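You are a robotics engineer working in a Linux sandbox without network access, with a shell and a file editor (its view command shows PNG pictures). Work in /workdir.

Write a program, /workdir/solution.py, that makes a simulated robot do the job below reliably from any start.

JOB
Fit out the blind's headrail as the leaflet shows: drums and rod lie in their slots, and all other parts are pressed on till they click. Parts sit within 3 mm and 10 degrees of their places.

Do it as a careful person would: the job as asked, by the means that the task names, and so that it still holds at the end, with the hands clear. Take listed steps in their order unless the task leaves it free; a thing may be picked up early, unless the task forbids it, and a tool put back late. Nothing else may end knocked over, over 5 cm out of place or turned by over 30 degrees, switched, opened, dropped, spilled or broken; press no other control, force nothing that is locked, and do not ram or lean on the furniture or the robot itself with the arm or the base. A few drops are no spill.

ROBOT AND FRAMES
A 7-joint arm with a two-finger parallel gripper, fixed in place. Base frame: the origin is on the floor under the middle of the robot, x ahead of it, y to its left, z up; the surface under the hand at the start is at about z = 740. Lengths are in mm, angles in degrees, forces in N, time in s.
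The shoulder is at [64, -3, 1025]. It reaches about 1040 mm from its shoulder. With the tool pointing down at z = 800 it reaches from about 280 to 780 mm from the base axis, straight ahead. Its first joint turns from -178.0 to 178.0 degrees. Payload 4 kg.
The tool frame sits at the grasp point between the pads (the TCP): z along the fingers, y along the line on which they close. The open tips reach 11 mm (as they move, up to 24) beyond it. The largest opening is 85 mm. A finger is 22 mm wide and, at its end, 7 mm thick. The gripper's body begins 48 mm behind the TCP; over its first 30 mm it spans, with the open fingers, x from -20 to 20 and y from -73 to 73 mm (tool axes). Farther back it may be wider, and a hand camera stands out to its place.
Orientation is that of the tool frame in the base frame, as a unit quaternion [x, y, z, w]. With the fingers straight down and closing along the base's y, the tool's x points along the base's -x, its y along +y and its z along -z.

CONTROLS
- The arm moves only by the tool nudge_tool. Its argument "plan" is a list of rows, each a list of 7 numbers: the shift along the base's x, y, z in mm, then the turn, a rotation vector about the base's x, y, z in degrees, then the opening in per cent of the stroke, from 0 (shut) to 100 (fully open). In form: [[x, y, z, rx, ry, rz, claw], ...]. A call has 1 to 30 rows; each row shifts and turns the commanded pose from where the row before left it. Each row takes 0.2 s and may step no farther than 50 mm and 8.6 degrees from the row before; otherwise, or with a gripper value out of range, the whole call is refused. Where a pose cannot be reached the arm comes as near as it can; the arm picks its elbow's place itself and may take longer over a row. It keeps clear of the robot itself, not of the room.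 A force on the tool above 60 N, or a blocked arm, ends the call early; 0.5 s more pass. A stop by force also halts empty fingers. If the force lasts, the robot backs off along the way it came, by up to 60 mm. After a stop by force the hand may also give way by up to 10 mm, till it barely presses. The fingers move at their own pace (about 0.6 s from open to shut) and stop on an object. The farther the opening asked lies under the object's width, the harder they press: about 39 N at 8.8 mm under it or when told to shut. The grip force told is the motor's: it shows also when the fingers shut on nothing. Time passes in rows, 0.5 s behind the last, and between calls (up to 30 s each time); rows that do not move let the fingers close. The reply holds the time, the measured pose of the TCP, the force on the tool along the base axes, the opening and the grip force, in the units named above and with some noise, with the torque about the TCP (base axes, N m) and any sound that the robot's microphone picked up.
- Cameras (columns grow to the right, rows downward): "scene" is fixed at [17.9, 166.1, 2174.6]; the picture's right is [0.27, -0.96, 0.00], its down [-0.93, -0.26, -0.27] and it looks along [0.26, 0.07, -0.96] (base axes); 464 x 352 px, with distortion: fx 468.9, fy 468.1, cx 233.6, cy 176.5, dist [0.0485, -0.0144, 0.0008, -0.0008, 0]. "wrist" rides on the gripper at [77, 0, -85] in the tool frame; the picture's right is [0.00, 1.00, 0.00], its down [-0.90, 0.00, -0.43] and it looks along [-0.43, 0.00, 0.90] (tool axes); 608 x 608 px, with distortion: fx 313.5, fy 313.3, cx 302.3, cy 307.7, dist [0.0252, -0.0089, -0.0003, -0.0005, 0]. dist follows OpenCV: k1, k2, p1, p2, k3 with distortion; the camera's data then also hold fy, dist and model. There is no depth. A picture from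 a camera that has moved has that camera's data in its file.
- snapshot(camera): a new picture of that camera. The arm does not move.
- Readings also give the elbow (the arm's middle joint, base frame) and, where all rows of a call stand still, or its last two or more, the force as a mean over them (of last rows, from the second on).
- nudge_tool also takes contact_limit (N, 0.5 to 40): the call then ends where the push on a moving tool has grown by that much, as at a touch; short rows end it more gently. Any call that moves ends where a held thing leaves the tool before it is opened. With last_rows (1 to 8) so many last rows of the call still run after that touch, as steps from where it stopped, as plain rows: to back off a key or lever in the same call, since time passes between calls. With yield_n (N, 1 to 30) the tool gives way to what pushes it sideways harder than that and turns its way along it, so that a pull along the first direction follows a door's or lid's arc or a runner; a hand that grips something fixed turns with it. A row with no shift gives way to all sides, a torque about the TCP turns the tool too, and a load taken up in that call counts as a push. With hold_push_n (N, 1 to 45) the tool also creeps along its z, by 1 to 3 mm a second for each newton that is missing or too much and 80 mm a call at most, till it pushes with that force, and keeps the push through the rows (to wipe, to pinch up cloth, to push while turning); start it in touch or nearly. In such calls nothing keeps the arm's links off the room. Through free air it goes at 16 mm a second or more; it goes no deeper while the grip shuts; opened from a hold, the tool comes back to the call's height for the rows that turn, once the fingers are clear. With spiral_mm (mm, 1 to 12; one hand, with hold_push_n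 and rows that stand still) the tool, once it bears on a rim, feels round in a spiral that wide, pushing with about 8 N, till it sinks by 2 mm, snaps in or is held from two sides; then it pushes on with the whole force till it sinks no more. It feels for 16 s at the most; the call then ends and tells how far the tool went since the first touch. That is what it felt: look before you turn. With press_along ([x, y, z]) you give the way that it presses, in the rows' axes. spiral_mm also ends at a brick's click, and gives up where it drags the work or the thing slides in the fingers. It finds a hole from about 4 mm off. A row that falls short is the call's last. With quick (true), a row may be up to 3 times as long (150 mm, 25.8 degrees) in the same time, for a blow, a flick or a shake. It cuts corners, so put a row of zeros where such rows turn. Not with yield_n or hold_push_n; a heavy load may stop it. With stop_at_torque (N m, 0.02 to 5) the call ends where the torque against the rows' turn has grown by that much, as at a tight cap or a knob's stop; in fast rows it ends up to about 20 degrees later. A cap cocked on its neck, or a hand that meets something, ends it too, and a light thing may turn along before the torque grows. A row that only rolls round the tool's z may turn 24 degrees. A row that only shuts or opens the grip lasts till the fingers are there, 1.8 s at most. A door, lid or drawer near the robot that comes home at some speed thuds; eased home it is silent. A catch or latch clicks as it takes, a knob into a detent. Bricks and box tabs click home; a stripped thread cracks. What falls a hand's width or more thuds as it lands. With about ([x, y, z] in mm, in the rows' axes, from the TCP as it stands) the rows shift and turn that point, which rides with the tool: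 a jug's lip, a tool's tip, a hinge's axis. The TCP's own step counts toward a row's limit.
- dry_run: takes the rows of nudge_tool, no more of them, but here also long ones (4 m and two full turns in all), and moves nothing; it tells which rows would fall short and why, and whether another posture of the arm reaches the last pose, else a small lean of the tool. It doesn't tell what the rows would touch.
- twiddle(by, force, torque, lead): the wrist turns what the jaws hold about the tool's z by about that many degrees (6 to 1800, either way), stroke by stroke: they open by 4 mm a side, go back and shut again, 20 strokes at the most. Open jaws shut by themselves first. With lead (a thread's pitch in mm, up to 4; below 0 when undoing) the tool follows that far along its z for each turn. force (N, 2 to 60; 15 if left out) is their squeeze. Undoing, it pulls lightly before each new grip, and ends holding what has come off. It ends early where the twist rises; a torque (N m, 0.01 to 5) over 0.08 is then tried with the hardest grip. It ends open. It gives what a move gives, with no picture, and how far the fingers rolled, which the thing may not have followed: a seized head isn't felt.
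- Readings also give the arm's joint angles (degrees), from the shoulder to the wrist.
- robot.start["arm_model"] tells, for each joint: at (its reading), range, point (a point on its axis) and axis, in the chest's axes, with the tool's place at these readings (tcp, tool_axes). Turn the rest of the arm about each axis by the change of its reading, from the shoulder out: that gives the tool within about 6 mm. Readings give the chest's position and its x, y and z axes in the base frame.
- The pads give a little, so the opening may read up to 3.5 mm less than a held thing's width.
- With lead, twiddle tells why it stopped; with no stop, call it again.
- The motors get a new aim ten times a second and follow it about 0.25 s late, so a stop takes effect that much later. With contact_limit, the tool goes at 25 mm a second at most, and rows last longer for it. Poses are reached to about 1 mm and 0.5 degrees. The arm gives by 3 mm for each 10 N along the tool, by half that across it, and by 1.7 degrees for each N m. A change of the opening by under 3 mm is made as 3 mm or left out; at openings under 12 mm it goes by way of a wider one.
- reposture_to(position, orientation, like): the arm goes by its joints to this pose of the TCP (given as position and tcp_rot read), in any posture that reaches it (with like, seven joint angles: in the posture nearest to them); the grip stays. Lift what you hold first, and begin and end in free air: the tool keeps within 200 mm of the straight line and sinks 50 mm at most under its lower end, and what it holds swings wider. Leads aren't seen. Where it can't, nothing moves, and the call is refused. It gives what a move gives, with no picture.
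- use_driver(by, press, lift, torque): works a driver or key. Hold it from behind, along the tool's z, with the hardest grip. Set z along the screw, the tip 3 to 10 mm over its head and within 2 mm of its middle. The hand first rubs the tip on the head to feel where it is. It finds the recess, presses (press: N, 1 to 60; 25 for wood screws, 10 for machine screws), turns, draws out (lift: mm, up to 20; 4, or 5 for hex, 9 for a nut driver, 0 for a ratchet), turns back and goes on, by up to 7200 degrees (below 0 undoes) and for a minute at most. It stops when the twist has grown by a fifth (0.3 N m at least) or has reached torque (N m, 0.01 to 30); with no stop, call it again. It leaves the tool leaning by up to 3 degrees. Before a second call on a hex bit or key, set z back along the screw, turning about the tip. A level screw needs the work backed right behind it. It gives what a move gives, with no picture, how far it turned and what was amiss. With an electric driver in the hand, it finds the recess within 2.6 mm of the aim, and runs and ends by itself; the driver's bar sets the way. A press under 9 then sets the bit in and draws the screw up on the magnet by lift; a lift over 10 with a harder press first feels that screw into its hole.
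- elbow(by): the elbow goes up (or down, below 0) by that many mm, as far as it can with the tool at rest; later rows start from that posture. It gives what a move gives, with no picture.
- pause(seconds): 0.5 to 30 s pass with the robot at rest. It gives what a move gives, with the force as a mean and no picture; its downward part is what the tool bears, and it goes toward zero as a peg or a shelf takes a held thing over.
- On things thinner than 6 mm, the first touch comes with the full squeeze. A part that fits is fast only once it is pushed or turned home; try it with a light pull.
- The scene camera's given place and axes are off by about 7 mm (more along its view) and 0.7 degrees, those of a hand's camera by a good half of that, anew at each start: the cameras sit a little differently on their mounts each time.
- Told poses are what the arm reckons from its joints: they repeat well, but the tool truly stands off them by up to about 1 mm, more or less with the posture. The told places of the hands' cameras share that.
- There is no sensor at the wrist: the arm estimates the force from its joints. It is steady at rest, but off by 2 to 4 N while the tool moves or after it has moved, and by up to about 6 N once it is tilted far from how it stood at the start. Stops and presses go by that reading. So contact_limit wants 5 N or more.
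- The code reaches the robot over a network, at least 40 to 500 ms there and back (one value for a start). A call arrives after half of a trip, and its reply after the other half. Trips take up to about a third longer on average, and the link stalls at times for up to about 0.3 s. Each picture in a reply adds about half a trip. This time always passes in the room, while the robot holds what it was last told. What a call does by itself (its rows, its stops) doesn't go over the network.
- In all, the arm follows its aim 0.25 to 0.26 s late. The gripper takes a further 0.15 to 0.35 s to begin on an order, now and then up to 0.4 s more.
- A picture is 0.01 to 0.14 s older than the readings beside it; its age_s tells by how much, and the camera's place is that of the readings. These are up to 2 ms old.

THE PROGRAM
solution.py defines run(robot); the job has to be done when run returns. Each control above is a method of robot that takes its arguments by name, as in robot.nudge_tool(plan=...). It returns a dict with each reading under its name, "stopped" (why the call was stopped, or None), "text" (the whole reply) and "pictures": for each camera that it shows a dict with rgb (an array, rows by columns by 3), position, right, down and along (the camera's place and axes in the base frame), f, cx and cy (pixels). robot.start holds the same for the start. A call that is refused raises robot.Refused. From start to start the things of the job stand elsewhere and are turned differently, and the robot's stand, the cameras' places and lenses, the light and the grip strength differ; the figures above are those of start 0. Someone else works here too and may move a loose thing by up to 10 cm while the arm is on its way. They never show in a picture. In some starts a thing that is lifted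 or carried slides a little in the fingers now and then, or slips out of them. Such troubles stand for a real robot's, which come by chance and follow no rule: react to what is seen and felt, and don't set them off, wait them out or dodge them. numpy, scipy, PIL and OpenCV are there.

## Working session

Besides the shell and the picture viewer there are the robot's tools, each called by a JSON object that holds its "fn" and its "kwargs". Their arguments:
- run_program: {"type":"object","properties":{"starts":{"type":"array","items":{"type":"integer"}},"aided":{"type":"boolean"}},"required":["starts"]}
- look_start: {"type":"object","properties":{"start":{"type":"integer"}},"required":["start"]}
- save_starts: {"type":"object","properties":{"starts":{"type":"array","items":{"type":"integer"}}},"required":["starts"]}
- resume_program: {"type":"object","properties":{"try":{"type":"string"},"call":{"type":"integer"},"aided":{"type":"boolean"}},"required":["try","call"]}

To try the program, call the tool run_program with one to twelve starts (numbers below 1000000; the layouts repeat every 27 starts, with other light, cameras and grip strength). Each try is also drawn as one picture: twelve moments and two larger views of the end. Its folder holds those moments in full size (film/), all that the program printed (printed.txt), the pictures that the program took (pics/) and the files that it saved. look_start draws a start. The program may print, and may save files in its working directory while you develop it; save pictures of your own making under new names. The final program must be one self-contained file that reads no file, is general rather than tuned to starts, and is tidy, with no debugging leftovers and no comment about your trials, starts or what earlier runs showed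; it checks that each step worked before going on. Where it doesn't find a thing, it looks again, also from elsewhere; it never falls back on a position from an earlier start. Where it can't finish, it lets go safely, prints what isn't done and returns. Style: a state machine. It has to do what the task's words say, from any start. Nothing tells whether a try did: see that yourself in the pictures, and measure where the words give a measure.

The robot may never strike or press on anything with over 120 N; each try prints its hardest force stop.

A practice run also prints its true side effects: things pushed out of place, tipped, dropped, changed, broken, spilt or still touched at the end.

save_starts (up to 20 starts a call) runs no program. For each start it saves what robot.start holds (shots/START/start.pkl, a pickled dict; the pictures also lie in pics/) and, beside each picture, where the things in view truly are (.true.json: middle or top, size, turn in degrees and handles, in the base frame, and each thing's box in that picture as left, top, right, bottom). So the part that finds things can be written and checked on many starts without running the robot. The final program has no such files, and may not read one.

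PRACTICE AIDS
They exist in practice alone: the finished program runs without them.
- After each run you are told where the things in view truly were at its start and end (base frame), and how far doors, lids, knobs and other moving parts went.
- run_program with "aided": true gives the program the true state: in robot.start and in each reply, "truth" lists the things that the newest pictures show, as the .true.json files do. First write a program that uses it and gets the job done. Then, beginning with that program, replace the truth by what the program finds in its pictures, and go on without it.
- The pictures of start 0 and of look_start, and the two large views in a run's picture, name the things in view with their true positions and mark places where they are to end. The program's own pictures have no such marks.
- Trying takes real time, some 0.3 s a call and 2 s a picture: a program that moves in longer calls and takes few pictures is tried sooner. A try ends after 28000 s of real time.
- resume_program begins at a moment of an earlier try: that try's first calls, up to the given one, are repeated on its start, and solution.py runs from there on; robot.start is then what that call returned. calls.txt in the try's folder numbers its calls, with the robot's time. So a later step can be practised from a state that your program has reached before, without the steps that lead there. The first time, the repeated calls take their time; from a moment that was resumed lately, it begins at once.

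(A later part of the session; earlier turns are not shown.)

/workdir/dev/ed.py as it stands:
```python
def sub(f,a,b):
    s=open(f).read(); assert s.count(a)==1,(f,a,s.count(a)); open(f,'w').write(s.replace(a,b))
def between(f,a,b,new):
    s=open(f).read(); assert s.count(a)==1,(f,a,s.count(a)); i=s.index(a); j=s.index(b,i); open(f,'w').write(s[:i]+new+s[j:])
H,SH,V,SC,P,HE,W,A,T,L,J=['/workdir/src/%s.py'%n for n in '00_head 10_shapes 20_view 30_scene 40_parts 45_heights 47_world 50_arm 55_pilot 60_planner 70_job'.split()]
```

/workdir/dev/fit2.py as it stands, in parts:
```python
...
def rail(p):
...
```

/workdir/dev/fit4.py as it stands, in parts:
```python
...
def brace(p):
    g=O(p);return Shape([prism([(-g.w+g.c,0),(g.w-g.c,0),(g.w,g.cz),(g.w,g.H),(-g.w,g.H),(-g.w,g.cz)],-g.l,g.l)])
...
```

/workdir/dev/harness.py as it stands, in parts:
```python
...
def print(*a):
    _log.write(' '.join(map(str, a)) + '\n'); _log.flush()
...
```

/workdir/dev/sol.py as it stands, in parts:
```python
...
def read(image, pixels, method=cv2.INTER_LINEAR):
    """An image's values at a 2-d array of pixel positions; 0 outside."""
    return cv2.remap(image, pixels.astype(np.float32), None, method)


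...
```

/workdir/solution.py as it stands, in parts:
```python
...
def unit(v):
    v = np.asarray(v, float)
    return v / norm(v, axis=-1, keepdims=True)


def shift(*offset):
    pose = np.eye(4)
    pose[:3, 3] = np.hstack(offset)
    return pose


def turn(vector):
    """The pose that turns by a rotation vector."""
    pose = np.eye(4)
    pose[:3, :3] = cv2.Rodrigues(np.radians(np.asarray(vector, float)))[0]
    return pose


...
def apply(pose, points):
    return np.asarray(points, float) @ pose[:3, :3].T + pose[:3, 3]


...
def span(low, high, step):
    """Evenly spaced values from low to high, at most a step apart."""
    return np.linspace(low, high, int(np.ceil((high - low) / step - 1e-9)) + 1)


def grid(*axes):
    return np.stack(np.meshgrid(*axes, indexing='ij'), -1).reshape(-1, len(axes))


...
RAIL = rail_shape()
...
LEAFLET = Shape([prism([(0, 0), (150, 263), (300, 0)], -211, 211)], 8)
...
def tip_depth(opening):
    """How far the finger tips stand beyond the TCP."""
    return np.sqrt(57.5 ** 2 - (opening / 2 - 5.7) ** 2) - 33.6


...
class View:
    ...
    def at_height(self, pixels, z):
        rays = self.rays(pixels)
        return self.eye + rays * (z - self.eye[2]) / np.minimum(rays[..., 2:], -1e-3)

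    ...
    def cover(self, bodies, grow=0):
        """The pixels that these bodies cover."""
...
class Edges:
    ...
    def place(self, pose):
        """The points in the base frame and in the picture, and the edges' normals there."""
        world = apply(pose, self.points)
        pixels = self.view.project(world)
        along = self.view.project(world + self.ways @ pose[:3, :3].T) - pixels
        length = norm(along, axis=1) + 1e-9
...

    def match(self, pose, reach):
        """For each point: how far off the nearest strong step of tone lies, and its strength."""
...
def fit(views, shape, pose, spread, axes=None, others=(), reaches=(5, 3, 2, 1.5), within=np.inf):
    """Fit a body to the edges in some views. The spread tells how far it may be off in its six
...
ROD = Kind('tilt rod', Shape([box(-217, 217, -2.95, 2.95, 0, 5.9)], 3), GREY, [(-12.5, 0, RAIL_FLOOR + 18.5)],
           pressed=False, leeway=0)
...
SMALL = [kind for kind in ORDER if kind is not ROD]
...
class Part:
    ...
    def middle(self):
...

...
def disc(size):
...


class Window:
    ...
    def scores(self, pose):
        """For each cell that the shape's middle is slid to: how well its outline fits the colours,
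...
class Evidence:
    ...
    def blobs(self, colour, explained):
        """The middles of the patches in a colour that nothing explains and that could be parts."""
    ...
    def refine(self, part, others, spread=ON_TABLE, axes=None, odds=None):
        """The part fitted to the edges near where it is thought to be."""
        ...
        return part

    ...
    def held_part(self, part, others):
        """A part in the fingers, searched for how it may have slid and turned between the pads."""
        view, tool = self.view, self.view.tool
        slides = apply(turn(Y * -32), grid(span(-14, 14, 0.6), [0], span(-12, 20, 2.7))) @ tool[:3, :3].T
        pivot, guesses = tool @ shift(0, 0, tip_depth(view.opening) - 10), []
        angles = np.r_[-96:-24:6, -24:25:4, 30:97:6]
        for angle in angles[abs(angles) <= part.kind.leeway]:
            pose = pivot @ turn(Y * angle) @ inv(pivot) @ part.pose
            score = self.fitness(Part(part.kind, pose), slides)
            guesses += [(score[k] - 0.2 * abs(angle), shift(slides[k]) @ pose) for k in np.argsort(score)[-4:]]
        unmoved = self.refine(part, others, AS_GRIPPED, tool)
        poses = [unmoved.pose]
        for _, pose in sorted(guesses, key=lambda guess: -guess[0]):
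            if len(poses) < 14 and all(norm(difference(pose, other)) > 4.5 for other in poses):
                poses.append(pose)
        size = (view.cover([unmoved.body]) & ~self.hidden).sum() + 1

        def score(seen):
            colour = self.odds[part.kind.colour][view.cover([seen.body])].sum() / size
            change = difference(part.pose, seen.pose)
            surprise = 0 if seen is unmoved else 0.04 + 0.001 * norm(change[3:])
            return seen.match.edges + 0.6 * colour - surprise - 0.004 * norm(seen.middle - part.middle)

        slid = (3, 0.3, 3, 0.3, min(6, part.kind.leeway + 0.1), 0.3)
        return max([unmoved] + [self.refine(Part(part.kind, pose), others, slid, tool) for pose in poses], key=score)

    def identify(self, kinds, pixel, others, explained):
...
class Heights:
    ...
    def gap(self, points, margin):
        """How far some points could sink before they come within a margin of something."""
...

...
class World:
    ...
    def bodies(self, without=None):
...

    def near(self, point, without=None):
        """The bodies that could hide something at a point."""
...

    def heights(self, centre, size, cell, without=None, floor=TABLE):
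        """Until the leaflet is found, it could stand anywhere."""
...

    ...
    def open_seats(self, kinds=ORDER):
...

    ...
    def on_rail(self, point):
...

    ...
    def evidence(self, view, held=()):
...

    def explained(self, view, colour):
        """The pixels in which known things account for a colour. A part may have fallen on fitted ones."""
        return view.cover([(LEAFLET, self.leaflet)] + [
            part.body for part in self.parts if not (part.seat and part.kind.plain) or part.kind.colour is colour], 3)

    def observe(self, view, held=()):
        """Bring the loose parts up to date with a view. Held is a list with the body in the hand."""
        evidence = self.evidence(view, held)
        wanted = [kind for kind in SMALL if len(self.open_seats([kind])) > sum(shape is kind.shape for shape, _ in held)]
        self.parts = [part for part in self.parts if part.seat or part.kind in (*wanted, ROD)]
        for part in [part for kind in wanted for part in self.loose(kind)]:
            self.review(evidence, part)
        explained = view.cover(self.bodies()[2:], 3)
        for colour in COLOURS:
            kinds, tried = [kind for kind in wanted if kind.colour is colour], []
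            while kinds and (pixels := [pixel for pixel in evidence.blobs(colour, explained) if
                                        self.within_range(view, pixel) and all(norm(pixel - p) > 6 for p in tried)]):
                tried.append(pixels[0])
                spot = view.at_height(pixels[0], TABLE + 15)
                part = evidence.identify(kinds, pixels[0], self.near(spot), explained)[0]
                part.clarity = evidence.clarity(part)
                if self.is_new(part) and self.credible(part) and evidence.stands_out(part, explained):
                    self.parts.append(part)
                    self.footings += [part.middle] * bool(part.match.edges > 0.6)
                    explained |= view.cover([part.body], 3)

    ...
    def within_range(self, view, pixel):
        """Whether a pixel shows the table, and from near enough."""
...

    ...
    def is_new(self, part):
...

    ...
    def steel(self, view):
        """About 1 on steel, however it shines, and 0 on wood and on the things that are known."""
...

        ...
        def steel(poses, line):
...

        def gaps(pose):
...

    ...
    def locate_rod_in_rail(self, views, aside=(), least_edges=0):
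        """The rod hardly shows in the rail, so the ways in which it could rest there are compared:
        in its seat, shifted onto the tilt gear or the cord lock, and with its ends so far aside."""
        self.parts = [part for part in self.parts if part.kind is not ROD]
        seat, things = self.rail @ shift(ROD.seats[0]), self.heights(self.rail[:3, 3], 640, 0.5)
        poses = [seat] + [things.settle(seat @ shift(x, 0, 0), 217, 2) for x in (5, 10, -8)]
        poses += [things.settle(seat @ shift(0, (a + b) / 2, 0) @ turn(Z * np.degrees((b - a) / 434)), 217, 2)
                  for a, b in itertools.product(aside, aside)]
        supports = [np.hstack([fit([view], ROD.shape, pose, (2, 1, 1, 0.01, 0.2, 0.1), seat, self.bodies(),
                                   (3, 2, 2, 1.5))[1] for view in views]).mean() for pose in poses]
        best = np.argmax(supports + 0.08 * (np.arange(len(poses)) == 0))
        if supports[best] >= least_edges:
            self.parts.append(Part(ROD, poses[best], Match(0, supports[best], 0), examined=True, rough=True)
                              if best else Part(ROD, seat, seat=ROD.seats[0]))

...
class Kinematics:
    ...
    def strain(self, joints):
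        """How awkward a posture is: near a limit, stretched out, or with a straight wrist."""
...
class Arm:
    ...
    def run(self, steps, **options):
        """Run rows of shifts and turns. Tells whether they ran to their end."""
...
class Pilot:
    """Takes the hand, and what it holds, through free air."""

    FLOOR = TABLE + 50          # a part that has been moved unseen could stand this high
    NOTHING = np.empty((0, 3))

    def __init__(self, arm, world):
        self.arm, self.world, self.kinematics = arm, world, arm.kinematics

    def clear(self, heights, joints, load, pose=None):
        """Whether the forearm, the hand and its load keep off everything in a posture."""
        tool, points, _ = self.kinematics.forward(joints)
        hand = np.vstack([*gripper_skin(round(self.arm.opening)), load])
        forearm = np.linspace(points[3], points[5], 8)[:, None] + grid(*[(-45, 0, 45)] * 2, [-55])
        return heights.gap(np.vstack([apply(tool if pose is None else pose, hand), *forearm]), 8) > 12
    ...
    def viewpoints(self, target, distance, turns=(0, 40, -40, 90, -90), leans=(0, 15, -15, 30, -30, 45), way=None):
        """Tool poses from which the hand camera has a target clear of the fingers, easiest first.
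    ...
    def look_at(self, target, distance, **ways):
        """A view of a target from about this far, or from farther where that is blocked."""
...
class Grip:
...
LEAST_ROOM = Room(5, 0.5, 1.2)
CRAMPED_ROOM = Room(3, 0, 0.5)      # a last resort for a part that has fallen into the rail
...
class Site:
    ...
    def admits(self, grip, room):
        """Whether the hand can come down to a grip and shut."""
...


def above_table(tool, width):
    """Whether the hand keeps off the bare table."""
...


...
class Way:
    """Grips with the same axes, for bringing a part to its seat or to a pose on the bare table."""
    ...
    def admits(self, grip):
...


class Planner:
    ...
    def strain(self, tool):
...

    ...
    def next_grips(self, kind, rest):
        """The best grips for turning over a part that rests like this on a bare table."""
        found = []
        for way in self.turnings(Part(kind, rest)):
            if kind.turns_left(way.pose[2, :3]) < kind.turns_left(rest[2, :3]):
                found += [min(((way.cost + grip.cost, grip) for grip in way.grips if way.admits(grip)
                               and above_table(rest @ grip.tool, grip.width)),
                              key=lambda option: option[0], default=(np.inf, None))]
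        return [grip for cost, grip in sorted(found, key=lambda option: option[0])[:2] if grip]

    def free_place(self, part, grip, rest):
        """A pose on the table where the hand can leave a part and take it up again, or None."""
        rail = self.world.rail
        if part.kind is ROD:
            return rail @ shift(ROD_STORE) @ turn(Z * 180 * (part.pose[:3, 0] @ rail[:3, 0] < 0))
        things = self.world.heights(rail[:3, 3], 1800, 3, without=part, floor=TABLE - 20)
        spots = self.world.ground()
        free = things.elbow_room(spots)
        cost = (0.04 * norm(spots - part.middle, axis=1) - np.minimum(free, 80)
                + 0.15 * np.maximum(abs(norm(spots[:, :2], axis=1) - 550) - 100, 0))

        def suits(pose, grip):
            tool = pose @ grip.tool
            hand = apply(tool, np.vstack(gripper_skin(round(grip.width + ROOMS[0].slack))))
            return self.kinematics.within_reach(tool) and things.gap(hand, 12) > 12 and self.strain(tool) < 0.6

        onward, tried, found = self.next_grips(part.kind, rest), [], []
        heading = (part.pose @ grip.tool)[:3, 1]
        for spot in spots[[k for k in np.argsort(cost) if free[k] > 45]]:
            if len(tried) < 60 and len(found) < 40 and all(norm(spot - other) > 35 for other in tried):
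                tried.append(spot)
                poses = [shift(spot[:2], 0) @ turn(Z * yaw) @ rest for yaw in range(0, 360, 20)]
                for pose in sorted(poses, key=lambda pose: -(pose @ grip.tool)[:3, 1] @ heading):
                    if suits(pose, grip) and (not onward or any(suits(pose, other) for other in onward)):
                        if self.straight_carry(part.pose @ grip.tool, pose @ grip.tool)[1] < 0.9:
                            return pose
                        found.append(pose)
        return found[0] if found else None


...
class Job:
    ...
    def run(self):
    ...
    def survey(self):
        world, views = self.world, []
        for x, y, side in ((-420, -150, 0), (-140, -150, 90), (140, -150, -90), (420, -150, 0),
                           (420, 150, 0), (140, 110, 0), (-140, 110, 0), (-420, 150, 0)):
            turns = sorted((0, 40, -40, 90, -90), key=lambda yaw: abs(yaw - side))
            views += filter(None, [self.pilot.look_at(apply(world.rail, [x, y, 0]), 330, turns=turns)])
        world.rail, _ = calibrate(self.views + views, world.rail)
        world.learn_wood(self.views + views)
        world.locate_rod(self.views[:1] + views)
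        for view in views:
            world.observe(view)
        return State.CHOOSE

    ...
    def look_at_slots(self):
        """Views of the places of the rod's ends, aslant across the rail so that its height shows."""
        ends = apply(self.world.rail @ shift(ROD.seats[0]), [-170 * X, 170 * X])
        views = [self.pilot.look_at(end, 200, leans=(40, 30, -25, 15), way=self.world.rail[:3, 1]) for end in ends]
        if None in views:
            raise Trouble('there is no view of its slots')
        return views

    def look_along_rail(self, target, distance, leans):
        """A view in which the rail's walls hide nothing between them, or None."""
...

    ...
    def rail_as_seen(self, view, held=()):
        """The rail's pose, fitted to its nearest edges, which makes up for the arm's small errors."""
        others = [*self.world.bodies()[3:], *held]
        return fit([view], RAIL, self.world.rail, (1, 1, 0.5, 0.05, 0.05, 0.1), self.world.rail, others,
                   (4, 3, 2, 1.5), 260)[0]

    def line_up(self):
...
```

```bash
cd /workdir; cat src/20_view.py src/30_scene.py; cat dev/build.py; python3 -m pyflakes solution.py 2>&1 | head; awk 'length>115{n++} END{print n}' solution.py; awk 'length>120{print FILENAME": "FNR": "length}' src/*.py
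```

```text
# ------------------------------------------------------------------------------------ pictures

def camera_pose(picture):
    return frame(picture['position'], picture['along'], np.array(picture['right'], float))


class Mount:
    """Where the hand camera sits in the tool's frame: as told, and as calibrated."""

    def __init__(self, tool, picture):
        self.told = inv(tool) @ camera_pose(picture)
        self.pose = self.told.copy()


class View:
    """A picture freed of distortion. Views of the hand camera follow its calibration."""

    def __init__(self, picture, mount=None, opening=None):
        self.focal = np.array([picture['f'], picture.get('fy', picture['f'])])
        self.centre = np.array([picture['cx'], picture['cy']])
        lens = np.vstack([np.c_[np.diag(self.focal), self.centre], Z])
        rgb = np.asarray(picture['rgb'], np.uint8)
        self.size = rgb.shape[1::-1]
        maps = cv2.initUndistortRectifyMap(lens, np.array(picture.get('dist', np.zeros(5)), float),
                                           None, lens, self.size, cv2.CV_32FC1)
        self.rgb = cv2.remap(rgb, *maps, cv2.INTER_CUBIC, borderMode=cv2.BORDER_REPLICATE)
        self.told, self.mount, self.opening = camera_pose(picture), mount, opening
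        self.tool = self.told @ inv(mount.told) if mount else None

    @property
    def pose(self):
        return self.tool @ self.mount.pose if self.mount else self.told

    @property
    def eye(self):
        return self.pose[:3, 3]

    @property
    def hand(self):
        """The gripper as a list of bodies, that is, pairs of a shape and its pose."""
        return [(gripper_shape(round(self.opening, 1)), self.tool)] if self.mount else []

    def tone(self):
        return cv2.GaussianBlur(np.sqrt(self.rgb.astype(np.float32) / 255), (0, 0), 0.6)

    def soft(self):
        return cv2.GaussianBlur(self.tone.mean(2), (0, 0), 1.1)

    def logarithm(self):
        return np.log(cv2.GaussianBlur(self.rgb.astype(np.float32), (0, 0), 0.8) + 6)

    def local(self, points):
        pose = self.pose
        return (points - pose[:3, 3]) @ pose[:3, :3]

    def project(self, points):
        local = self.local(points)
        return local[..., :2] / np.maximum(local[..., 2:], 5) * self.focal + self.centre

    def rays(self, pixels):
        plane = (np.asarray(pixels, float) - self.centre) / self.focal
        return np.insert(plane, 2, 1, axis=-1) @ self.pose[:3, :3].T

    def at_height(self, pixels, z):
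        rays = self.rays(pixels)
        return self.eye + rays * (z - self.eye[2]) / np.minimum(rays[..., 2:], -1e-3)

    def frames(self, points, border=4):
        pixels = self.project(points)
        inside = (pixels > border) & (pixels < np.subtract(self.size, border + 1))
        return inside.all(-1) & (self.local(points)[..., 2] > 20)

    def shows(self, points, bodies=()):
        """Which points lie in the picture with none of these bodies before them."""
        shown = self.frames(points)
        for shape, pose in bodies:
            back = inv(pose)
            shown[shown] = ~shape.hides(apply(back, points[shown]), apply(back, self.eye))
        return shown

    def outline(self, piece, pose):
        """The convex outline of a piece in pixels, cut off just before the camera."""
        local = self.local(apply(pose, piece.reshape(-1, 3)))
        ahead, behind = local[local[:, 2] >= 10], local[local[:, 2] < 10]
        if not len(ahead):
            return None
        cuts = [a + (b - a) * (a[2] - 10) / (a[2] - b[2]) for a in ahead for b in behind]
        local = np.vstack([ahead, *cuts])
        pixels = local[:, :2] / local[:, 2:] * self.focal + self.centre
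        return cv2.convexHull(pixels.astype(np.float32))[:, 0]

    def cover(self, bodies, grow=0):
        """The pixels that these bodies cover."""
        mask = np.zeros(self.size[::-1], np.uint8)
        for shape, pose in bodies:
            for piece in shape.pieces:
                outline = self.outline(piece, pose)
                if outline is not None:
                    cv2.fillConvexPoly(mask, (outline * 8).round().astype(np.int32), 1, shift=3)
        return cv2.dilate(mask, np.ones((2 * grow + 1,) * 2, np.uint8)) > 0


def read(image, pixels, method=cv2.INTER_LINEAR):
    """An image's values at a 2-d array of pixel positions; 0 outside."""
    return cv2.remap(image, pixels.astype(np.float32), None, method)


# -------------------------------------------------------------------------------- edge fitting

class Edges:
    """The edges of a body that a view shows, matched with the steps of tone in the picture."""

    def __init__(self, view, shape, pose, others=(), within=np.inf, behind_hand=True):
        points, ways = shape.edges
        world = apply(pose, points)
        keep = norm(world - view.eye, axis=1) < within
        keep[keep] = view.shows(world[keep], [(shape, pose), *others, *view.hand * behind_hand])
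        self.view, self.points, self.ways = view, points[keep], ways[keep]

    def __len__(self):
        return len(self.points)

    def place(self, pose):
        """The points in the base frame and in the picture, and the edges' normals there."""
        world = apply(pose, self.points)
        pixels = self.view.project(world)
        along = self.view.project(world + self.ways @ pose[:3, :3].T) - pixels
        length = norm(along, axis=1) + 1e-9
        return world, pixels, np.c_[-along[:, 1], along[:, 0]] / length[:, None], length

    def match(self, pose, reach):
        """For each point: how far off the nearest strong step of tone lies, and its strength."""
        _, pixels, normals, _ = self.place(pose)
        steps = np.arange(-reach - 1.5, reach + 1.51, 0.5)
        line = pixels[:, None] + normals[:, None] * steps[:, None]
        aside = normals[:, None, ::-1] * [1, -1]
        profile = sum(read(self.view.tone, line + k * aside, cv2.INTER_CUBIC) for k in (-1, 0, 1)) / 3
        rise = norm(profile[:, 3:] - profile[:, :-3], axis=2)
        steps = (steps[3:] + steps[:-3])[1:-1] / 2
        left, middle, right = rise[:, :-2], rise[:, 1:-1], rise[:, 2:]
        merit = np.minimum(middle, 0.15) * np.exp(-0.5 * (steps / (0.6 * reach)) ** 2)
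        merit[(middle <= right) | (middle < left)] = 0
        best = np.arange(len(pixels)), merit.argmax(1)
        bend = np.minimum(left[best] - 2 * middle[best] + right[best], -1e-9)
        offsets = steps[best[1]] + 0.5 * np.clip(0.5 * (left[best] - right[best]) / bend, -1, 1)
        return offsets, np.where(merit[best] > 0, middle[best], 0)

    def equations(self, pose, reach):
        """The points, the pixels by which each moves across its edge per mm, offsets and weights."""
        world, pixels, normals, _ = self.place(pose)
        offsets, strength = self.match(pose, reach)
        view = self.view
        slope = np.c_[normals * view.focal, -(normals * (pixels - view.centre)).sum(1)]
        slope = (slope / view.local(world)[:, 2:]) @ view.pose[:3, :3].T
        return world, slope, offsets, np.clip((strength - 0.012) / 0.05, 0, 1)

    def sharpness(self, pose, offsets):
        """For each of many shifts of the body: how strongly the tone steps across its edges."""
        world, _, normals, _ = self.place(pose)
        some = slice(None, None, len(world) // 400 + 1)
        pixels = self.view.project(world[some] + offsets[:, None])
        step = (read(self.view.soft, pixels + 2 * normals[some])
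                - read(self.view.soft, pixels - 2 * normals[some]))
        return np.minimum(abs(step), 0.12).mean(1) * len(world)

    def support(self, pose):
        """For each point, from 0 to 1: how well the picture bears out the edge."""
        if not len(self):
            return np.zeros(0)
        offsets, strength = self.match(pose, 1.5)
        return np.clip((strength - 0.012) / 0.03, 0, 1) * np.exp(-0.5 * (offsets / 0.7) ** 2)


def jacobian(world, slope, pose):
    """Pixels of movement for a small shift and turn of a pose, in its own axes."""
    axes = pose[:3, :3]
    return np.c_[slope @ axes, np.radians(np.cross(world - pose[:3, 3], slope) @ axes)]


def robust_step(rows, offsets, weights, reach, strayed, spread):
    """The step that explains most offsets, for unknowns expected within a spread of 0."""
    prior = (0.8 / np.asarray(spread, float)) ** 2
    step = np.zeros(rows.shape[1])
    for scale in (0.6, 0.4, 0.3, 0.25, 0.25):
        share = weights / (1 + ((offsets - rows @ step) / (scale * reach)) ** 2)
        step = np.linalg.solve(rows.T @ (rows * share[:, None]) + np.diag(prior),
                               rows.T @ (share * offsets) - prior * strayed)
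    return step


def fit(views, shape, pose, spread, axes=None, others=(), reaches=(5, 3, 2, 1.5), within=np.inf):
    """Fit a body to the edges in some views. The spread tells how far it may be off in its six
    freedoms along these axes. Returns the pose and the support of its edges."""
    axes = np.eye(4) if axes is None else axes
    strayed, edges = np.zeros(6), []
    for count, reach in enumerate(reaches):
        if count % 2 == 0:
            edges = [e for e in (Edges(view, shape, pose, others, within) for view in views) if len(e)]
        if not edges:
            return pose, np.zeros(0)
        world, slope, offsets, weights = map(np.concatenate, zip(*[e.equations(pose, reach) for e in edges]))
        pivot = frame(apply(pose, shape.centre), axes[:3, 2], axes[:3, 0])
        step = robust_step(jacobian(world, slope, pivot), offsets, weights, reach, strayed, spread)
        strayed += step
        pose = pivot @ twist(step) @ inv(pivot) @ pose
    return pose, np.concatenate([e.support(pose) for e in edges])


def seek(views, shape, poses, offsets, others=()):
    """Of some poses of a body, each under many shifts, the one whose edges are sharpest."""
    edges = [e for e in (Edges(view, shape, poses[len(poses) // 2], others) for view in views) if len(e)]
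    if not edges:
        return poses[len(poses) // 2]
    scores = np.array([sum(e.sharpness(pose, offsets) for e in edges) for pose in poses])
    pose, offset = np.unravel_index(scores.argmax(), scores.shape)
    return shift(offsets[offset]) @ poses[pose]


# ------------------------------------------------------------------- finding the fixed things

def paleness(view):
    """The picture's blue, in which white stands out from wood; NaN on the gripper."""
    return np.where(view.cover(view.hand), np.nan, view.logarithm[..., 2]).astype(np.float32)


def search_bar(images, centre, cell, length, core, flank):
    """The likeliest level bar round a centre, and its score. The images are pairs of a view and
    values that are greater by 1 on the bar than beside it. Core and flank count cells across it."""
    half = 280
    axis = np.arange(-half, half) * cell
    points = (grid(axis, axis, [0]) + centre).reshape(2 * half, 2 * half, 3)
    maps = [np.where(view.frames(points), read(image, view.project(points)), np.nan).astype(np.float32)
            for view, image in images]
    best = 0, None
    for angle in np.arange(0, 180, 0.4 * cell):
        warp = cv2.getRotationMatrix2D((half, half), angle, 1)
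        contrast = np.zeros(points.shape[:2], np.float32)
        for image in maps:
            image = cv2.warpAffine(image, warp, image.shape, borderValue=np.nan)
            inside, outside = (sum(np.roll(image, k, 0) for k in rows) / len(rows) for rows in (core, (-1, 1)))
            ridge = inside - np.maximum(np.roll(outside, flank, 0), np.roll(outside, -flank, 0))
            contrast = np.fmax(contrast, np.minimum(ridge, 1))
        cells = length // cell
        score = 1.6 * cv2.blur(contrast, (cells, 1)) - 0.6 * cv2.blur(contrast, (cells + 40, 1))
        row, column = np.unravel_index(score.argmax(), score.shape)
        if score[row, column] > best[0]:
            back = cv2.invertAffineTransform(warp)
            y, x = (back @ [column, row, 1] - half) * cell
            best = score[row, column], frame(centre + [x, y, 0], Z, np.array([back[1, 0], back[0, 0], 0]))
    return best


def search_rail(views):
    """The likeliest pose of the rail, with its front to the robot, or None."""
    score, bar = search_bar([(view, paleness(view) / 0.6) for view in views], Z * (TABLE + 35),
                            4, 2 * RAIL_END, (-4, -2, 0, 2, 4), 14)
    if score < 0.5:
        return None
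    return raised(bar, -35) @ turn(Z * 180 * (bar[:3, 3] @ bar[:3, 1] < 0))


def search_leaflet(views, guess, across, along, angle, step):
    """The likeliest pose of the leaflet's pale board within these bounds of a guess."""
    foot, top = LEAFLET.pieces[0][1, :2]
    up, width = unit(top - foot), foot[0]
    rim = [(X * x, -up) for x in span(15 - width, width - 15, 25)]
    rim += [(X * x + top - foot, up) for x in span(15 - width, width - 15, 50)]
    rim += [(X * side * width + up * h, X * side) for side in (-1, 1) for h in span(15, 285, 25)]
    points, outward = map(np.array, zip(*rim))
    images = [paleness(view) for view in views]
    places = grid(span(-across, across, step), span(-along, along, step), [0]) @ guess[:3, :3].T
    poses, scores = [guess @ turn(Z * yaw) for yaw in span(-angle, angle, 0.3 * step)], []
    for pose in poses:
        contrast = np.zeros((len(places), len(points)), np.float32)
        inner, outer = (apply(pose, points + side * outward) + places[:, None] for side in (-step, step))
        for view, image in zip(views, images):
            rise = read(image, view.project(inner)) - read(image, view.project(outer))
            rise = np.where(view.frames(inner) & view.frames(outer), np.nan_to_num(rise), 0)
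            contrast += np.clip(rise / 0.5, -0.5, 1)
        scores.append(np.minimum(contrast, 1.5).mean(1))
    yaw, place = np.unravel_index(np.argmax(scores), np.shape(scores))
    return shift(places[place]) @ poses[yaw]


def pad_edges(view):
    return Edges(view, Shape(pad_pieces(view.opening)), view.tool, behind_hand=False)


def locate_pads(views):
    """Shift the hand camera to where the pads appear as they do in these views."""
    shifts = grid(*[span(-18, 18, 1.4)] * 3)
    score = sum(pad_edges(view).sharpness(view.tool, -shifts @ view.tool[:3, :3].T) for view in views)
    views[0].mount.pose = shift(shifts[score.argmax()]) @ views[0].mount.pose


def calibrate(views, rail, others=(), reaches=(5, 3, 2, 1.5, 1.5)):
    """Fit the hand camera's mount and the rail to the rail's and the pads' edges in some views,
    each of which may be a little off by itself. Returns the rail's pose and its edges' support."""
    mount, count = views[0].mount, len(views)
    spread = np.r_[[10] * 3, [0.7] * 3, 50, 50, 0.5, 0.05, 0.05, 10, [0.3] * 3 * count]
    strayed = np.zeros(len(spread))
    for reach in reaches:
        strayed[:6] = difference(np.eye(4), inv(mount.told) @ mount.pose)
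        strayed[8] = rail[2, 3] - TABLE
        strayed[9:11] = np.degrees([rail[2, 1], -rail[2, 0]])
        blocks = []
        for number, view in enumerate(views):
            for edges, pose in ((Edges(view, RAIL, rail, others), rail), (pad_edges(view), view.tool)):
                if len(edges):
                    world, slope, offsets, weights = edges.equations(pose, reach)
                    rows = np.zeros((len(world), len(spread)))
                    rows[:, :6] = -jacobian(world, slope, view.pose)
                    if pose is rail:
                        rows[:, 6:12] = jacobian(world, slope, rail)
                        rows[:, 12 + 3 * number:15 + 3 * number] = slope
                    blocks.append((rows, offsets, weights * (0.3 if pose is rail else 1 / count)))
        step = robust_step(*map(np.concatenate, zip(*blocks)), reach, strayed, spread)
        mount.pose = mount.pose @ twist(step[:6])
        rail = rail @ twist(step[6:12])
    return rail, np.concatenate([Edges(view, RAIL, rail, others).support(rail) for view in views])

import glob,sys
extra=sys.argv[1:]
txt=''.join(open(f).read() for f in sorted(glob.glob('/workdir/src/[0-9]*.py')))
open('/workdir/dev/sol.py','w').write(txt.rstrip()+'\n')
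open('/workdir/solution.py','w').write((txt+''.join('\n'+open(f).read() for f in extra)).rstrip()+'\n')
python3.13: No module named pyflakes
18
src/40_parts.py: 203: 121
src/47_world.py: 73: 121
src/47_world.py: 200: 122
src/55_pilot.py: 87: 127
src/70_job.py: 190: 124
src/70_job.py: 207: 121
src/70_job.py: 434: 133
```

```bash
cd /workdir; python3 - <<'E'
import ast,re,collections
src=open('dev/sol.py').read();t=ast.parse(src)
loads=collections.Counter()
for n in ast.walk(t):
    if isinstance(n,ast.Name) and isinstance(n.ctx,ast.Load): loads[n.id]+=1
    if isinstance(n,ast.Attribute) and isinstance(n.ctx,ast.Load): loads[n.attr]+=1
for n in ast.walk(t):
    if isinstance(n,(ast.FunctionDef,ast.ClassDef)) and not loads[n.name] and f"'{n.name}'" not in src and not n.name.startswith('__'): print('def',n.name)
    if isinstance(n,ast.Name) and isinstance(n.ctx,ast.Store) and not loads[n.id]: print('var',n.id,n.lineno)
    if isinstance(n,ast.Attribute) and isinstance(n.ctx,ast.Store) and not loads[n.attr]: print('attr',n.attr,n.lineno)
for f in ast.walk(t):
    if isinstance(f,ast.FunctionDef):
        l={n.id for n in ast.walk(f) if isinstance(n,ast.Name) and isinstance(n.ctx,ast.Load)}
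        s={n.id for n in ast.walk(f) if isinstance(n,ast.Name) and isinstance(n.ctx,ast.Store)}|{a.arg for a in f.args.args}
        if s-l-{'_','self'}: print('local',f.name,s-l-{'_','self'})
E
awk 'length>112{print FILENAME": "FNR": "$0}' src/*.py
```

```text
var _ 714
var _ 1317
var _ 1373
var _ 2313
var _ 477
var _ 477
var _ 494
var _ 503
var _ 503
var _ 859
var _ 868
var _ 868
var _ 947
var _ 947
var _ 1011
var _ 1029
var _ 1259
var _ 1534
var _ 1589
var _ 2059
var _ 887
var _ 1226
var _ 1889
var _ 1056
var _ 2439
var _ 1186
local next_grips {'cost'}
src/40_parts.py: 203:         _, score, _, cell = cv2.minMaxLoc(self.scores(shift(self.view.at_height(self.pixel, middle[2]) - middle) @ pose))
src/40_parts.py: 278:         mask = cv2.morphologyEx(cv2.morphologyEx(mask, cv2.MORPH_OPEN, np.ones((2, 2))), cv2.MORPH_CLOSE, disc(5))
src/40_parts.py: 325:         shading = np.sign(gains[1]) * np.log((np.cov(tone, aweights=area, bias=True) + 1e-4) / (unexplained + 1e-4))
src/40_parts.py: 376:         return max([unmoved] + [self.refine(Part(part.kind, pose), others, slid, tool) for pose in poses], key=score)
src/45_heights.py: 26:             height = (-(places @ roofs[:, :2].T + roofs[:, 3]) / roofs[:, 2]).min(1, initial=corners[:, 2].max())
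src/47_world.py: 68:             part.body for part in self.parts if not (part.seat and part.kind.plain) or part.kind.colour is colour], 3)
src/47_world.py: 73:         wanted = [kind for kind in SMALL if len(self.open_seats([kind])) > sum(shape is kind.shape for shape, _ in held)]
src/47_world.py: 81:                                         self.within_range(view, pixel) and all(norm(pixel - p) > 6 for p in tried)]):
src/47_world.py: 115:         found = [one for one in found if one.match.good and one.match.edges > 0.55 * one.rough and self.is_new(one)]
src/47_world.py: 194:             return np.array([things.gap(apply(pose, grid(side * span(0, 217, 4), [0], [-6])), 4) for side in (-1, 1)])
src/47_world.py: 200:         bar = poses[np.argmax(steel(poses, inner) - steel(poses, outer) - [0.03 * norm(gaps(pose), 1) for pose in poses])]
src/47_world.py: 208:         pose, support = fit(views, ROD.shape, bar, (2, 3, 0.02, 0.01, 0.01, 1), bar, self.bodies(), (3, 2, 2, 1.5))
src/55_pilot.py: 82:     def viewpoints(self, target, distance, turns=(0, 40, -40, 90, -90), leans=(0, 15, -15, 30, -30, 45), way=None):
src/55_pilot.py: 87:         for lean, yaw in sorted(itertools.product(leans, turns), key=lambda o: 15 * leans.index(o[0]) + 4 * turns.index(o[1])):
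src/60_planner.py: 84:         found.append(Grip(axes @ shift(x, (low + high) / 2, tip - tip_depth(high - low)), high - low, cost, flat))
src/60_planner.py: 139:         return self.seat.admits(grip, self.room) if self.seat else above_table(self.pose @ grip.tool, grip.width)
src/60_planner.py: 164:         return (path, strain) if strain < 1.4 else ([start], self.SWING + max(self.strain(start), self.strain(end)))
src/60_planner.py: 186:                     yield Way(cost + room.cost, [g for g in grips if g.tool[2, 2] < -0.8], place.pose, place, room)
src/60_planner.py: 265:             before, after = (norm((ground - spot)[:, :2], axis=1).min() for spot in (part.middle, part.middle + way))
src/60_planner.py: 267:                 found.append((0.5 * max(abs(norm((part.middle + way)[:2]) - 550) - 100, 0) - min(rooms[-1], 50), way))
src/60_planner.py: 276:             tips = shift(weight + ahead * unit(way)) @ turn(Z * heading) @ turn(Y * (180 + lean)) @ turn(Z * roll)
src/70_job.py: 166:         views = [self.pilot.look_at(end, 200, leans=(40, 30, -25, 15), way=self.world.rail[:3, 1]) for end in ends]
src/70_job.py: 190:             view = world.on_rail(part.middle) and self.look_along_rail(part.middle, 185, (leans[0] + 5 * (self.tries % 2),))
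src/70_job.py: 207:             views += filter(None, [self.pilot.look_at(brace.middle, 185, turns=(0, 180), leans=(45, -45, -35), way=way)])
src/70_job.py: 228:         room = self.plan.room if self.plan.room is CRAMPED_ROOM else replace(LEAST_ROOM, slack=self.plan.room.slack)
src/70_job.py: 370:             self.goal = self.rail_as_seen(view, [(self.kind.shape, view.tool @ self.held)]) @ seat @ inv(self.held)
src/70_job.py: 406:         while arm.clicks < self.clicks and arm.force[2] - idle < 30 and pushed < 20 and not (pushed and arm.stopped):
src/70_job.py: 434:         seen, support = fit([view], shape, expected, (1.5, 1.5, 1.5, 3, 3, 3), target, world.near(part.middle, part), (4, 3, 2, 1.5))
```

```bash
cd /workdir/dev; export OMP_NUM_THREADS=1; python3 - <<'E'
from ed import *
sub(P,"""        _, score, _, cell = cv2.minMaxLoc(self.scores(shift(self.view.at_height(self.pixel, middle[2]) - middle) @ pose))
""","""        centred = shift(self.view.at_height(self.pixel, middle[2]) - middle) @ pose
        _, score, _, cell = cv2.minMaxLoc(self.scores(centred))
""")
sub(P,"""        mask = cv2.morphologyEx(cv2.morphologyEx(mask, cv2.MORPH_OPEN, np.ones((2, 2))), cv2.MORPH_CLOSE, disc(5))
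""","""        mask = cv2.morphologyEx(mask, cv2.MORPH_OPEN, np.ones((2, 2)))
        mask = cv2.morphologyEx(mask, cv2.MORPH_CLOSE, disc(5))
""")
sub(P,"""        shading = np.sign(gains[1]) * np.log((np.cov(tone, aweights=area, bias=True) + 1e-4) / (unexplained + 1e-4))
""","""        variance = np.cov(tone, aweights=area, bias=True)
        shading = np.sign(gains[1]) * np.log((variance + 1e-4) / (unexplained + 1e-4))
""")
sub(P,"""        slid = (3, 0.3, 3, 0.3, min(6, part.kind.leeway + 0.1), 0.3)
        return max([unmoved] + [self.refine(Part(part.kind, pose), others, slid, tool) for pose in poses], key=score)
""","""        spread = (3, 0.3, 3, 0.3, min(6, part.kind.leeway + 0.1), 0.3)
        slid = [self.refine(Part(part.kind, pose), others, spread, tool) for pose in poses]
        return max([unmoved] + slid, key=score)
""")
sub(HE,"""            height = (-(places @ roofs[:, :2].T + roofs[:, 3]) / roofs[:, 2]).min(1, initial=corners[:, 2].max())
""","""            heights = -(places @ roofs[:, :2].T + roofs[:, 3]) / roofs[:, 2]
            height = heights.min(1, initial=corners[:, 2].max())
""")
sub(W,"""        return view.cover([(LEAFLET, self.leaflet)] + [
            part.body for part in self.parts if not (part.seat and part.kind.plain) or part.kind.colour is colour], 3)
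""","""        parts = [part for part in self.parts if not (part.seat and part.kind.plain) or part.kind.colour is colour]
        return view.cover([(LEAFLET, self.leaflet)] + [part.body for part in parts], 3)
""")
sub(W,"""        wanted = [kind for kind in SMALL if len(self.open_seats([kind])) > sum(shape is kind.shape for shape, _ in held)]
""","""        wanted = [kind for kind in SMALL
                  if len(self.open_seats([kind])) > sum(shape is kind.shape for shape, _ in held)]
""")
sub(W,"""            while kinds and (pixels := [pixel for pixel in evidence.blobs(colour, explained) if
                                        self.within_range(view, pixel) and all(norm(pixel - p) > 6 for p in tried)]):
""","""            while kinds and (pixels := [pixel for pixel in evidence.blobs(colour, explained)
                                        if self.within_range(view, pixel)
                                        and all(norm(pixel - other) > 6 for other in tried)]):
""")
sub(W,"""        found = [one for one in found if one.match.good and one.match.edges > 0.55 * one.rough and self.is_new(one)]
""","""        found = [one for one in found
                 if one.match.good and one.match.edges > 0.55 * one.rough and self.is_new(one)]
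""")
sub(W,"""            return np.array([things.gap(apply(pose, grid(side * span(0, 217, 4), [0], [-6])), 4) for side in (-1, 1)])
""","""            halves = (apply(pose, grid(side * span(0, 217, 4), [0], [-6])) for side in (-1, 1))
            return np.array([things.gap(half, 4) for half in halves])
""")
sub(W,"""        bar = poses[np.argmax(steel(poses, inner) - steel(poses, outer) - [0.03 * norm(gaps(pose), 1) for pose in poses])]
""","""        afloat = np.array([norm(gaps(pose), 1) for pose in poses])
        bar = poses[np.argmax(steel(poses, inner) - steel(poses, outer) - 0.03 * afloat)]
""")
sub(W,"""        pose, support = fit(views, ROD.shape, bar, (2, 3, 0.02, 0.01, 0.01, 1), bar, self.bodies(), (3, 2, 2, 1.5))
""","""        pose, support = fit(views, ROD.shape, bar, (2, 3, 0.02, 0.01, 0.01, 1), bar, self.bodies(), NEAR)
""")
sub(W,"""        supports = [np.hstack([fit([view], ROD.shape, pose, (2, 1, 1, 0.01, 0.2, 0.1), seat, self.bodies(),
                                   (3, 2, 2, 1.5))[1] for view in views]).mean() for pose in poses]
""","""        supports = [np.hstack([fit([view], ROD.shape, pose, (2, 1, 1, 0.01, 0.2, 0.1), seat, self.bodies(), NEAR)[1]
                               for view in views]).mean() for pose in poses]
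""")
sub(V,"""# -------------------------------------------------------------------------------- edge fitting

""","""# -------------------------------------------------------------------------------- edge fitting

NEAR, MEDIUM, FAR = (3, 2, 2, 1.5), (4, 3, 2, 1.5), (5, 3, 2, 1.5)      # pixels searched in each round of a fit


""")
sub(V,"reaches=(5, 3, 2, 1.5), within","reaches=FAR, within")
sub(SC,"reaches=(5, 3, 2, 1.5, 1.5)):","reaches=FAR + (1.5,)):")
sub(T,"""    def viewpoints(self, target, distance, turns=(0, 40, -40, 90, -90), leans=(0, 15, -15, 30, -30, 45), way=None):
""","""    def viewpoints(self, target, distance, turns=TURNS, leans=LEANS, way=None):
""")
sub(T,"""    NOTHING = np.empty((0, 3))
""","""    NOTHING = np.empty((0, 3))
    TURNS, LEANS = (0, 40, -40, 90, -90), (0, 15, -15, 30, -30, 45)     # of the hand for a view, best first
""")
sub(T,"""        for lean, yaw in sorted(itertools.product(leans, turns), key=lambda o: 15 * leans.index(o[0]) + 4 * turns.index(o[1])):
""","""        options = [(15 * leans.index(lean) + 4 * turns.index(yaw), lean, yaw) for lean in leans for yaw in turns]
        for _, lean, yaw in sorted(options, key=lambda option: option[0]):
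""")
sub(L,"""        found.append(Grip(axes @ shift(x, (low + high) / 2, tip - tip_depth(high - low)), high - low, cost, flat))
""","""        tool = axes @ shift(x, (low + high) / 2, tip - tip_depth(high - low))
        found.append(Grip(tool, high - low, cost, flat))
""")
sub(L,"""        return self.seat.admits(grip, self.room) if self.seat else above_table(self.pose @ grip.tool, grip.width)
""","""        if self.seat:
            return self.seat.admits(grip, self.room)
        return above_table(self.pose @ grip.tool, grip.width)
""")
sub(L,"""        return (path, strain) if strain < 1.4 else ([start], self.SWING + max(self.strain(start), self.strain(end)))
""","""        if strain < 1.4:
            return path, strain
        return [start], self.SWING + max(self.strain(start), self.strain(end))
""")
sub(L,"""                    yield Way(cost + room.cost, [g for g in grips if g.tool[2, 2] < -0.8], place.pose, place, room)
""","""                    downward = [grip for grip in grips if grip.tool[2, 2] < -0.8]
                    yield Way(cost + room.cost, downward, place.pose, place, room)
""")
sub(L,"""            before, after = (norm((ground - spot)[:, :2], axis=1).min() for spot in (part.middle, part.middle + way))
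""","""            end = part.middle + way
            before, after = (norm((ground - spot)[:, :2], axis=1).min() for spot in (part.middle, end))
""")
sub(L,"abs(norm((part.middle + way)[:2]) - 550)","abs(norm(end[:2]) - 550)")
sub(L,"""            tips = shift(weight + ahead * unit(way)) @ turn(Z * heading) @ turn(Y * (180 + lean)) @ turn(Z * roll)
            tool = tips @ shift(0, 0, -tip_depth(0))
""","""            axes = turn(Z * heading) @ turn(Y * (180 + lean)) @ turn(Z * roll)
            tool = shift(weight + ahead * unit(way)) @ axes @ shift(0, 0, -tip_depth(0))
""")
sub(L,"return [grip for cost, grip in sorted(found","return [grip for _, grip in sorted(found")
sub(J,"""        ends = apply(self.world.rail @ shift(ROD.seats[0]), [-170 * X, 170 * X])
        views = [self.pilot.look_at(end, 200, leans=(40, 30, -25, 15), way=self.world.rail[:3, 1]) for end in ends]
""","""        rail = self.world.rail
        ends = apply(rail @ shift(ROD.seats[0]), [-170 * X, 170 * X])
        views = [self.pilot.look_at(end, 200, leans=(40, 30, -25, 15), way=rail[:3, 1]) for end in ends]
""")
sub(J,"""            view = world.on_rail(part.middle) and self.look_along_rail(part.middle, 185, (leans[0] + 5 * (self.tries % 2),))
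""","""            lean = leans[0] + 5 * (self.tries % 2)
            view = world.on_rail(part.middle) and self.look_along_rail(part.middle, 185, (lean,))
""")
sub(J,"""            views += filter(None, [self.pilot.look_at(brace.middle, 185, turns=(0, 180), leans=(45, -45, -35), way=way)])
""","""            view = self.pilot.look_at(brace.middle, 185, turns=(0, 180), leans=(45, -45, -35), way=way)
            views += filter(None, [view])
""")
sub(J,"""        room = self.plan.room if self.plan.room is CRAMPED_ROOM else replace(LEAST_ROOM, slack=self.plan.room.slack)
""","""        room = self.plan.room
        room = room if room is CRAMPED_ROOM else replace(LEAST_ROOM, slack=room.slack)
""")
sub(J,"""            self.goal = self.rail_as_seen(view, [(self.kind.shape, view.tool @ self.held)]) @ seat @ inv(self.held)
""","""            rail = self.rail_as_seen(view, [(self.kind.shape, view.tool @ self.held)])
            self.goal = rail @ seat @ inv(self.held)
""")
sub(J,"""        others = [*self.world.bodies()[3:], *held]
        return fit([view], RAIL, self.world.rail, (1, 1, 0.5, 0.05, 0.05, 0.1), self.world.rail, others,
                   (4, 3, 2, 1.5), 260)[0]
""","""        rail, others = self.world.rail, [*self.world.bodies()[3:], *held]
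        return fit([view], RAIL, rail, (1, 1, 0.5, 0.05, 0.05, 0.1), rail, others, MEDIUM, 260)[0]
""")
sub(J,"""        while arm.clicks < self.clicks and arm.force[2] - idle < 30 and pushed < 20 and not (pushed and arm.stopped):
            arm.run([[0, 0, -1, 0, 0, 0]] * 2 + [np.zeros(6)] * 2)
            pushed += 2
""","""        while arm.clicks < self.clicks and arm.force[2] - idle < 30 and pushed < 20:
            pushed += 2
            if not arm.run([[0, 0, -1, 0, 0, 0]] * 2 + [np.zeros(6)] * 2):
                break
""")
sub(J,"""        seen, support = fit([view], shape, expected, (1.5, 1.5, 1.5, 3, 3, 3), target, world.near(part.middle, part), (4, 3, 2, 1.5))
""","""        others = world.near(part.middle, part)
        seen, support = fit([view], shape, expected, (1.5, 1.5, 1.5, 3, 3, 3), target, others, MEDIUM)
""")
sub(J,"turns = sorted((0, 40, -40, 90, -90), key=lambda yaw: abs(yaw - side))\n            views +=","turns = sorted(Pilot.TURNS, key=lambda yaw: abs(yaw - side))\n            views +=")
sub(J,"turns = sorted((0, 40, -40, 90, -90), key=lambda yaw: abs(yaw - side))","turns = sorted(Pilot.TURNS, key=lambda yaw: abs(yaw - side))")
E
cd /workdir; python3 dev/build.py; awk 'length>115{print FILENAME": "FNR": "$0}' src/*.py; python3 -c "import solution"; tail -5 solution.py; ls runs | tail -3; ls runs/026_start171*/
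```

```text
src/47_world.py: 225:         supports = [np.hstack([fit([view], ROD.shape, pose, (2, 1, 1, 0.01, 0.2, 0.1), seat, self.bodies(), NEAR)[1]
        return State.DONE


def run(robot):
    Job(robot).run()
026_start169
026_start170
026_start171
calls.txt
film
film.png
log.txt
pics
printed.txt
rec.pkl
solution.py
```

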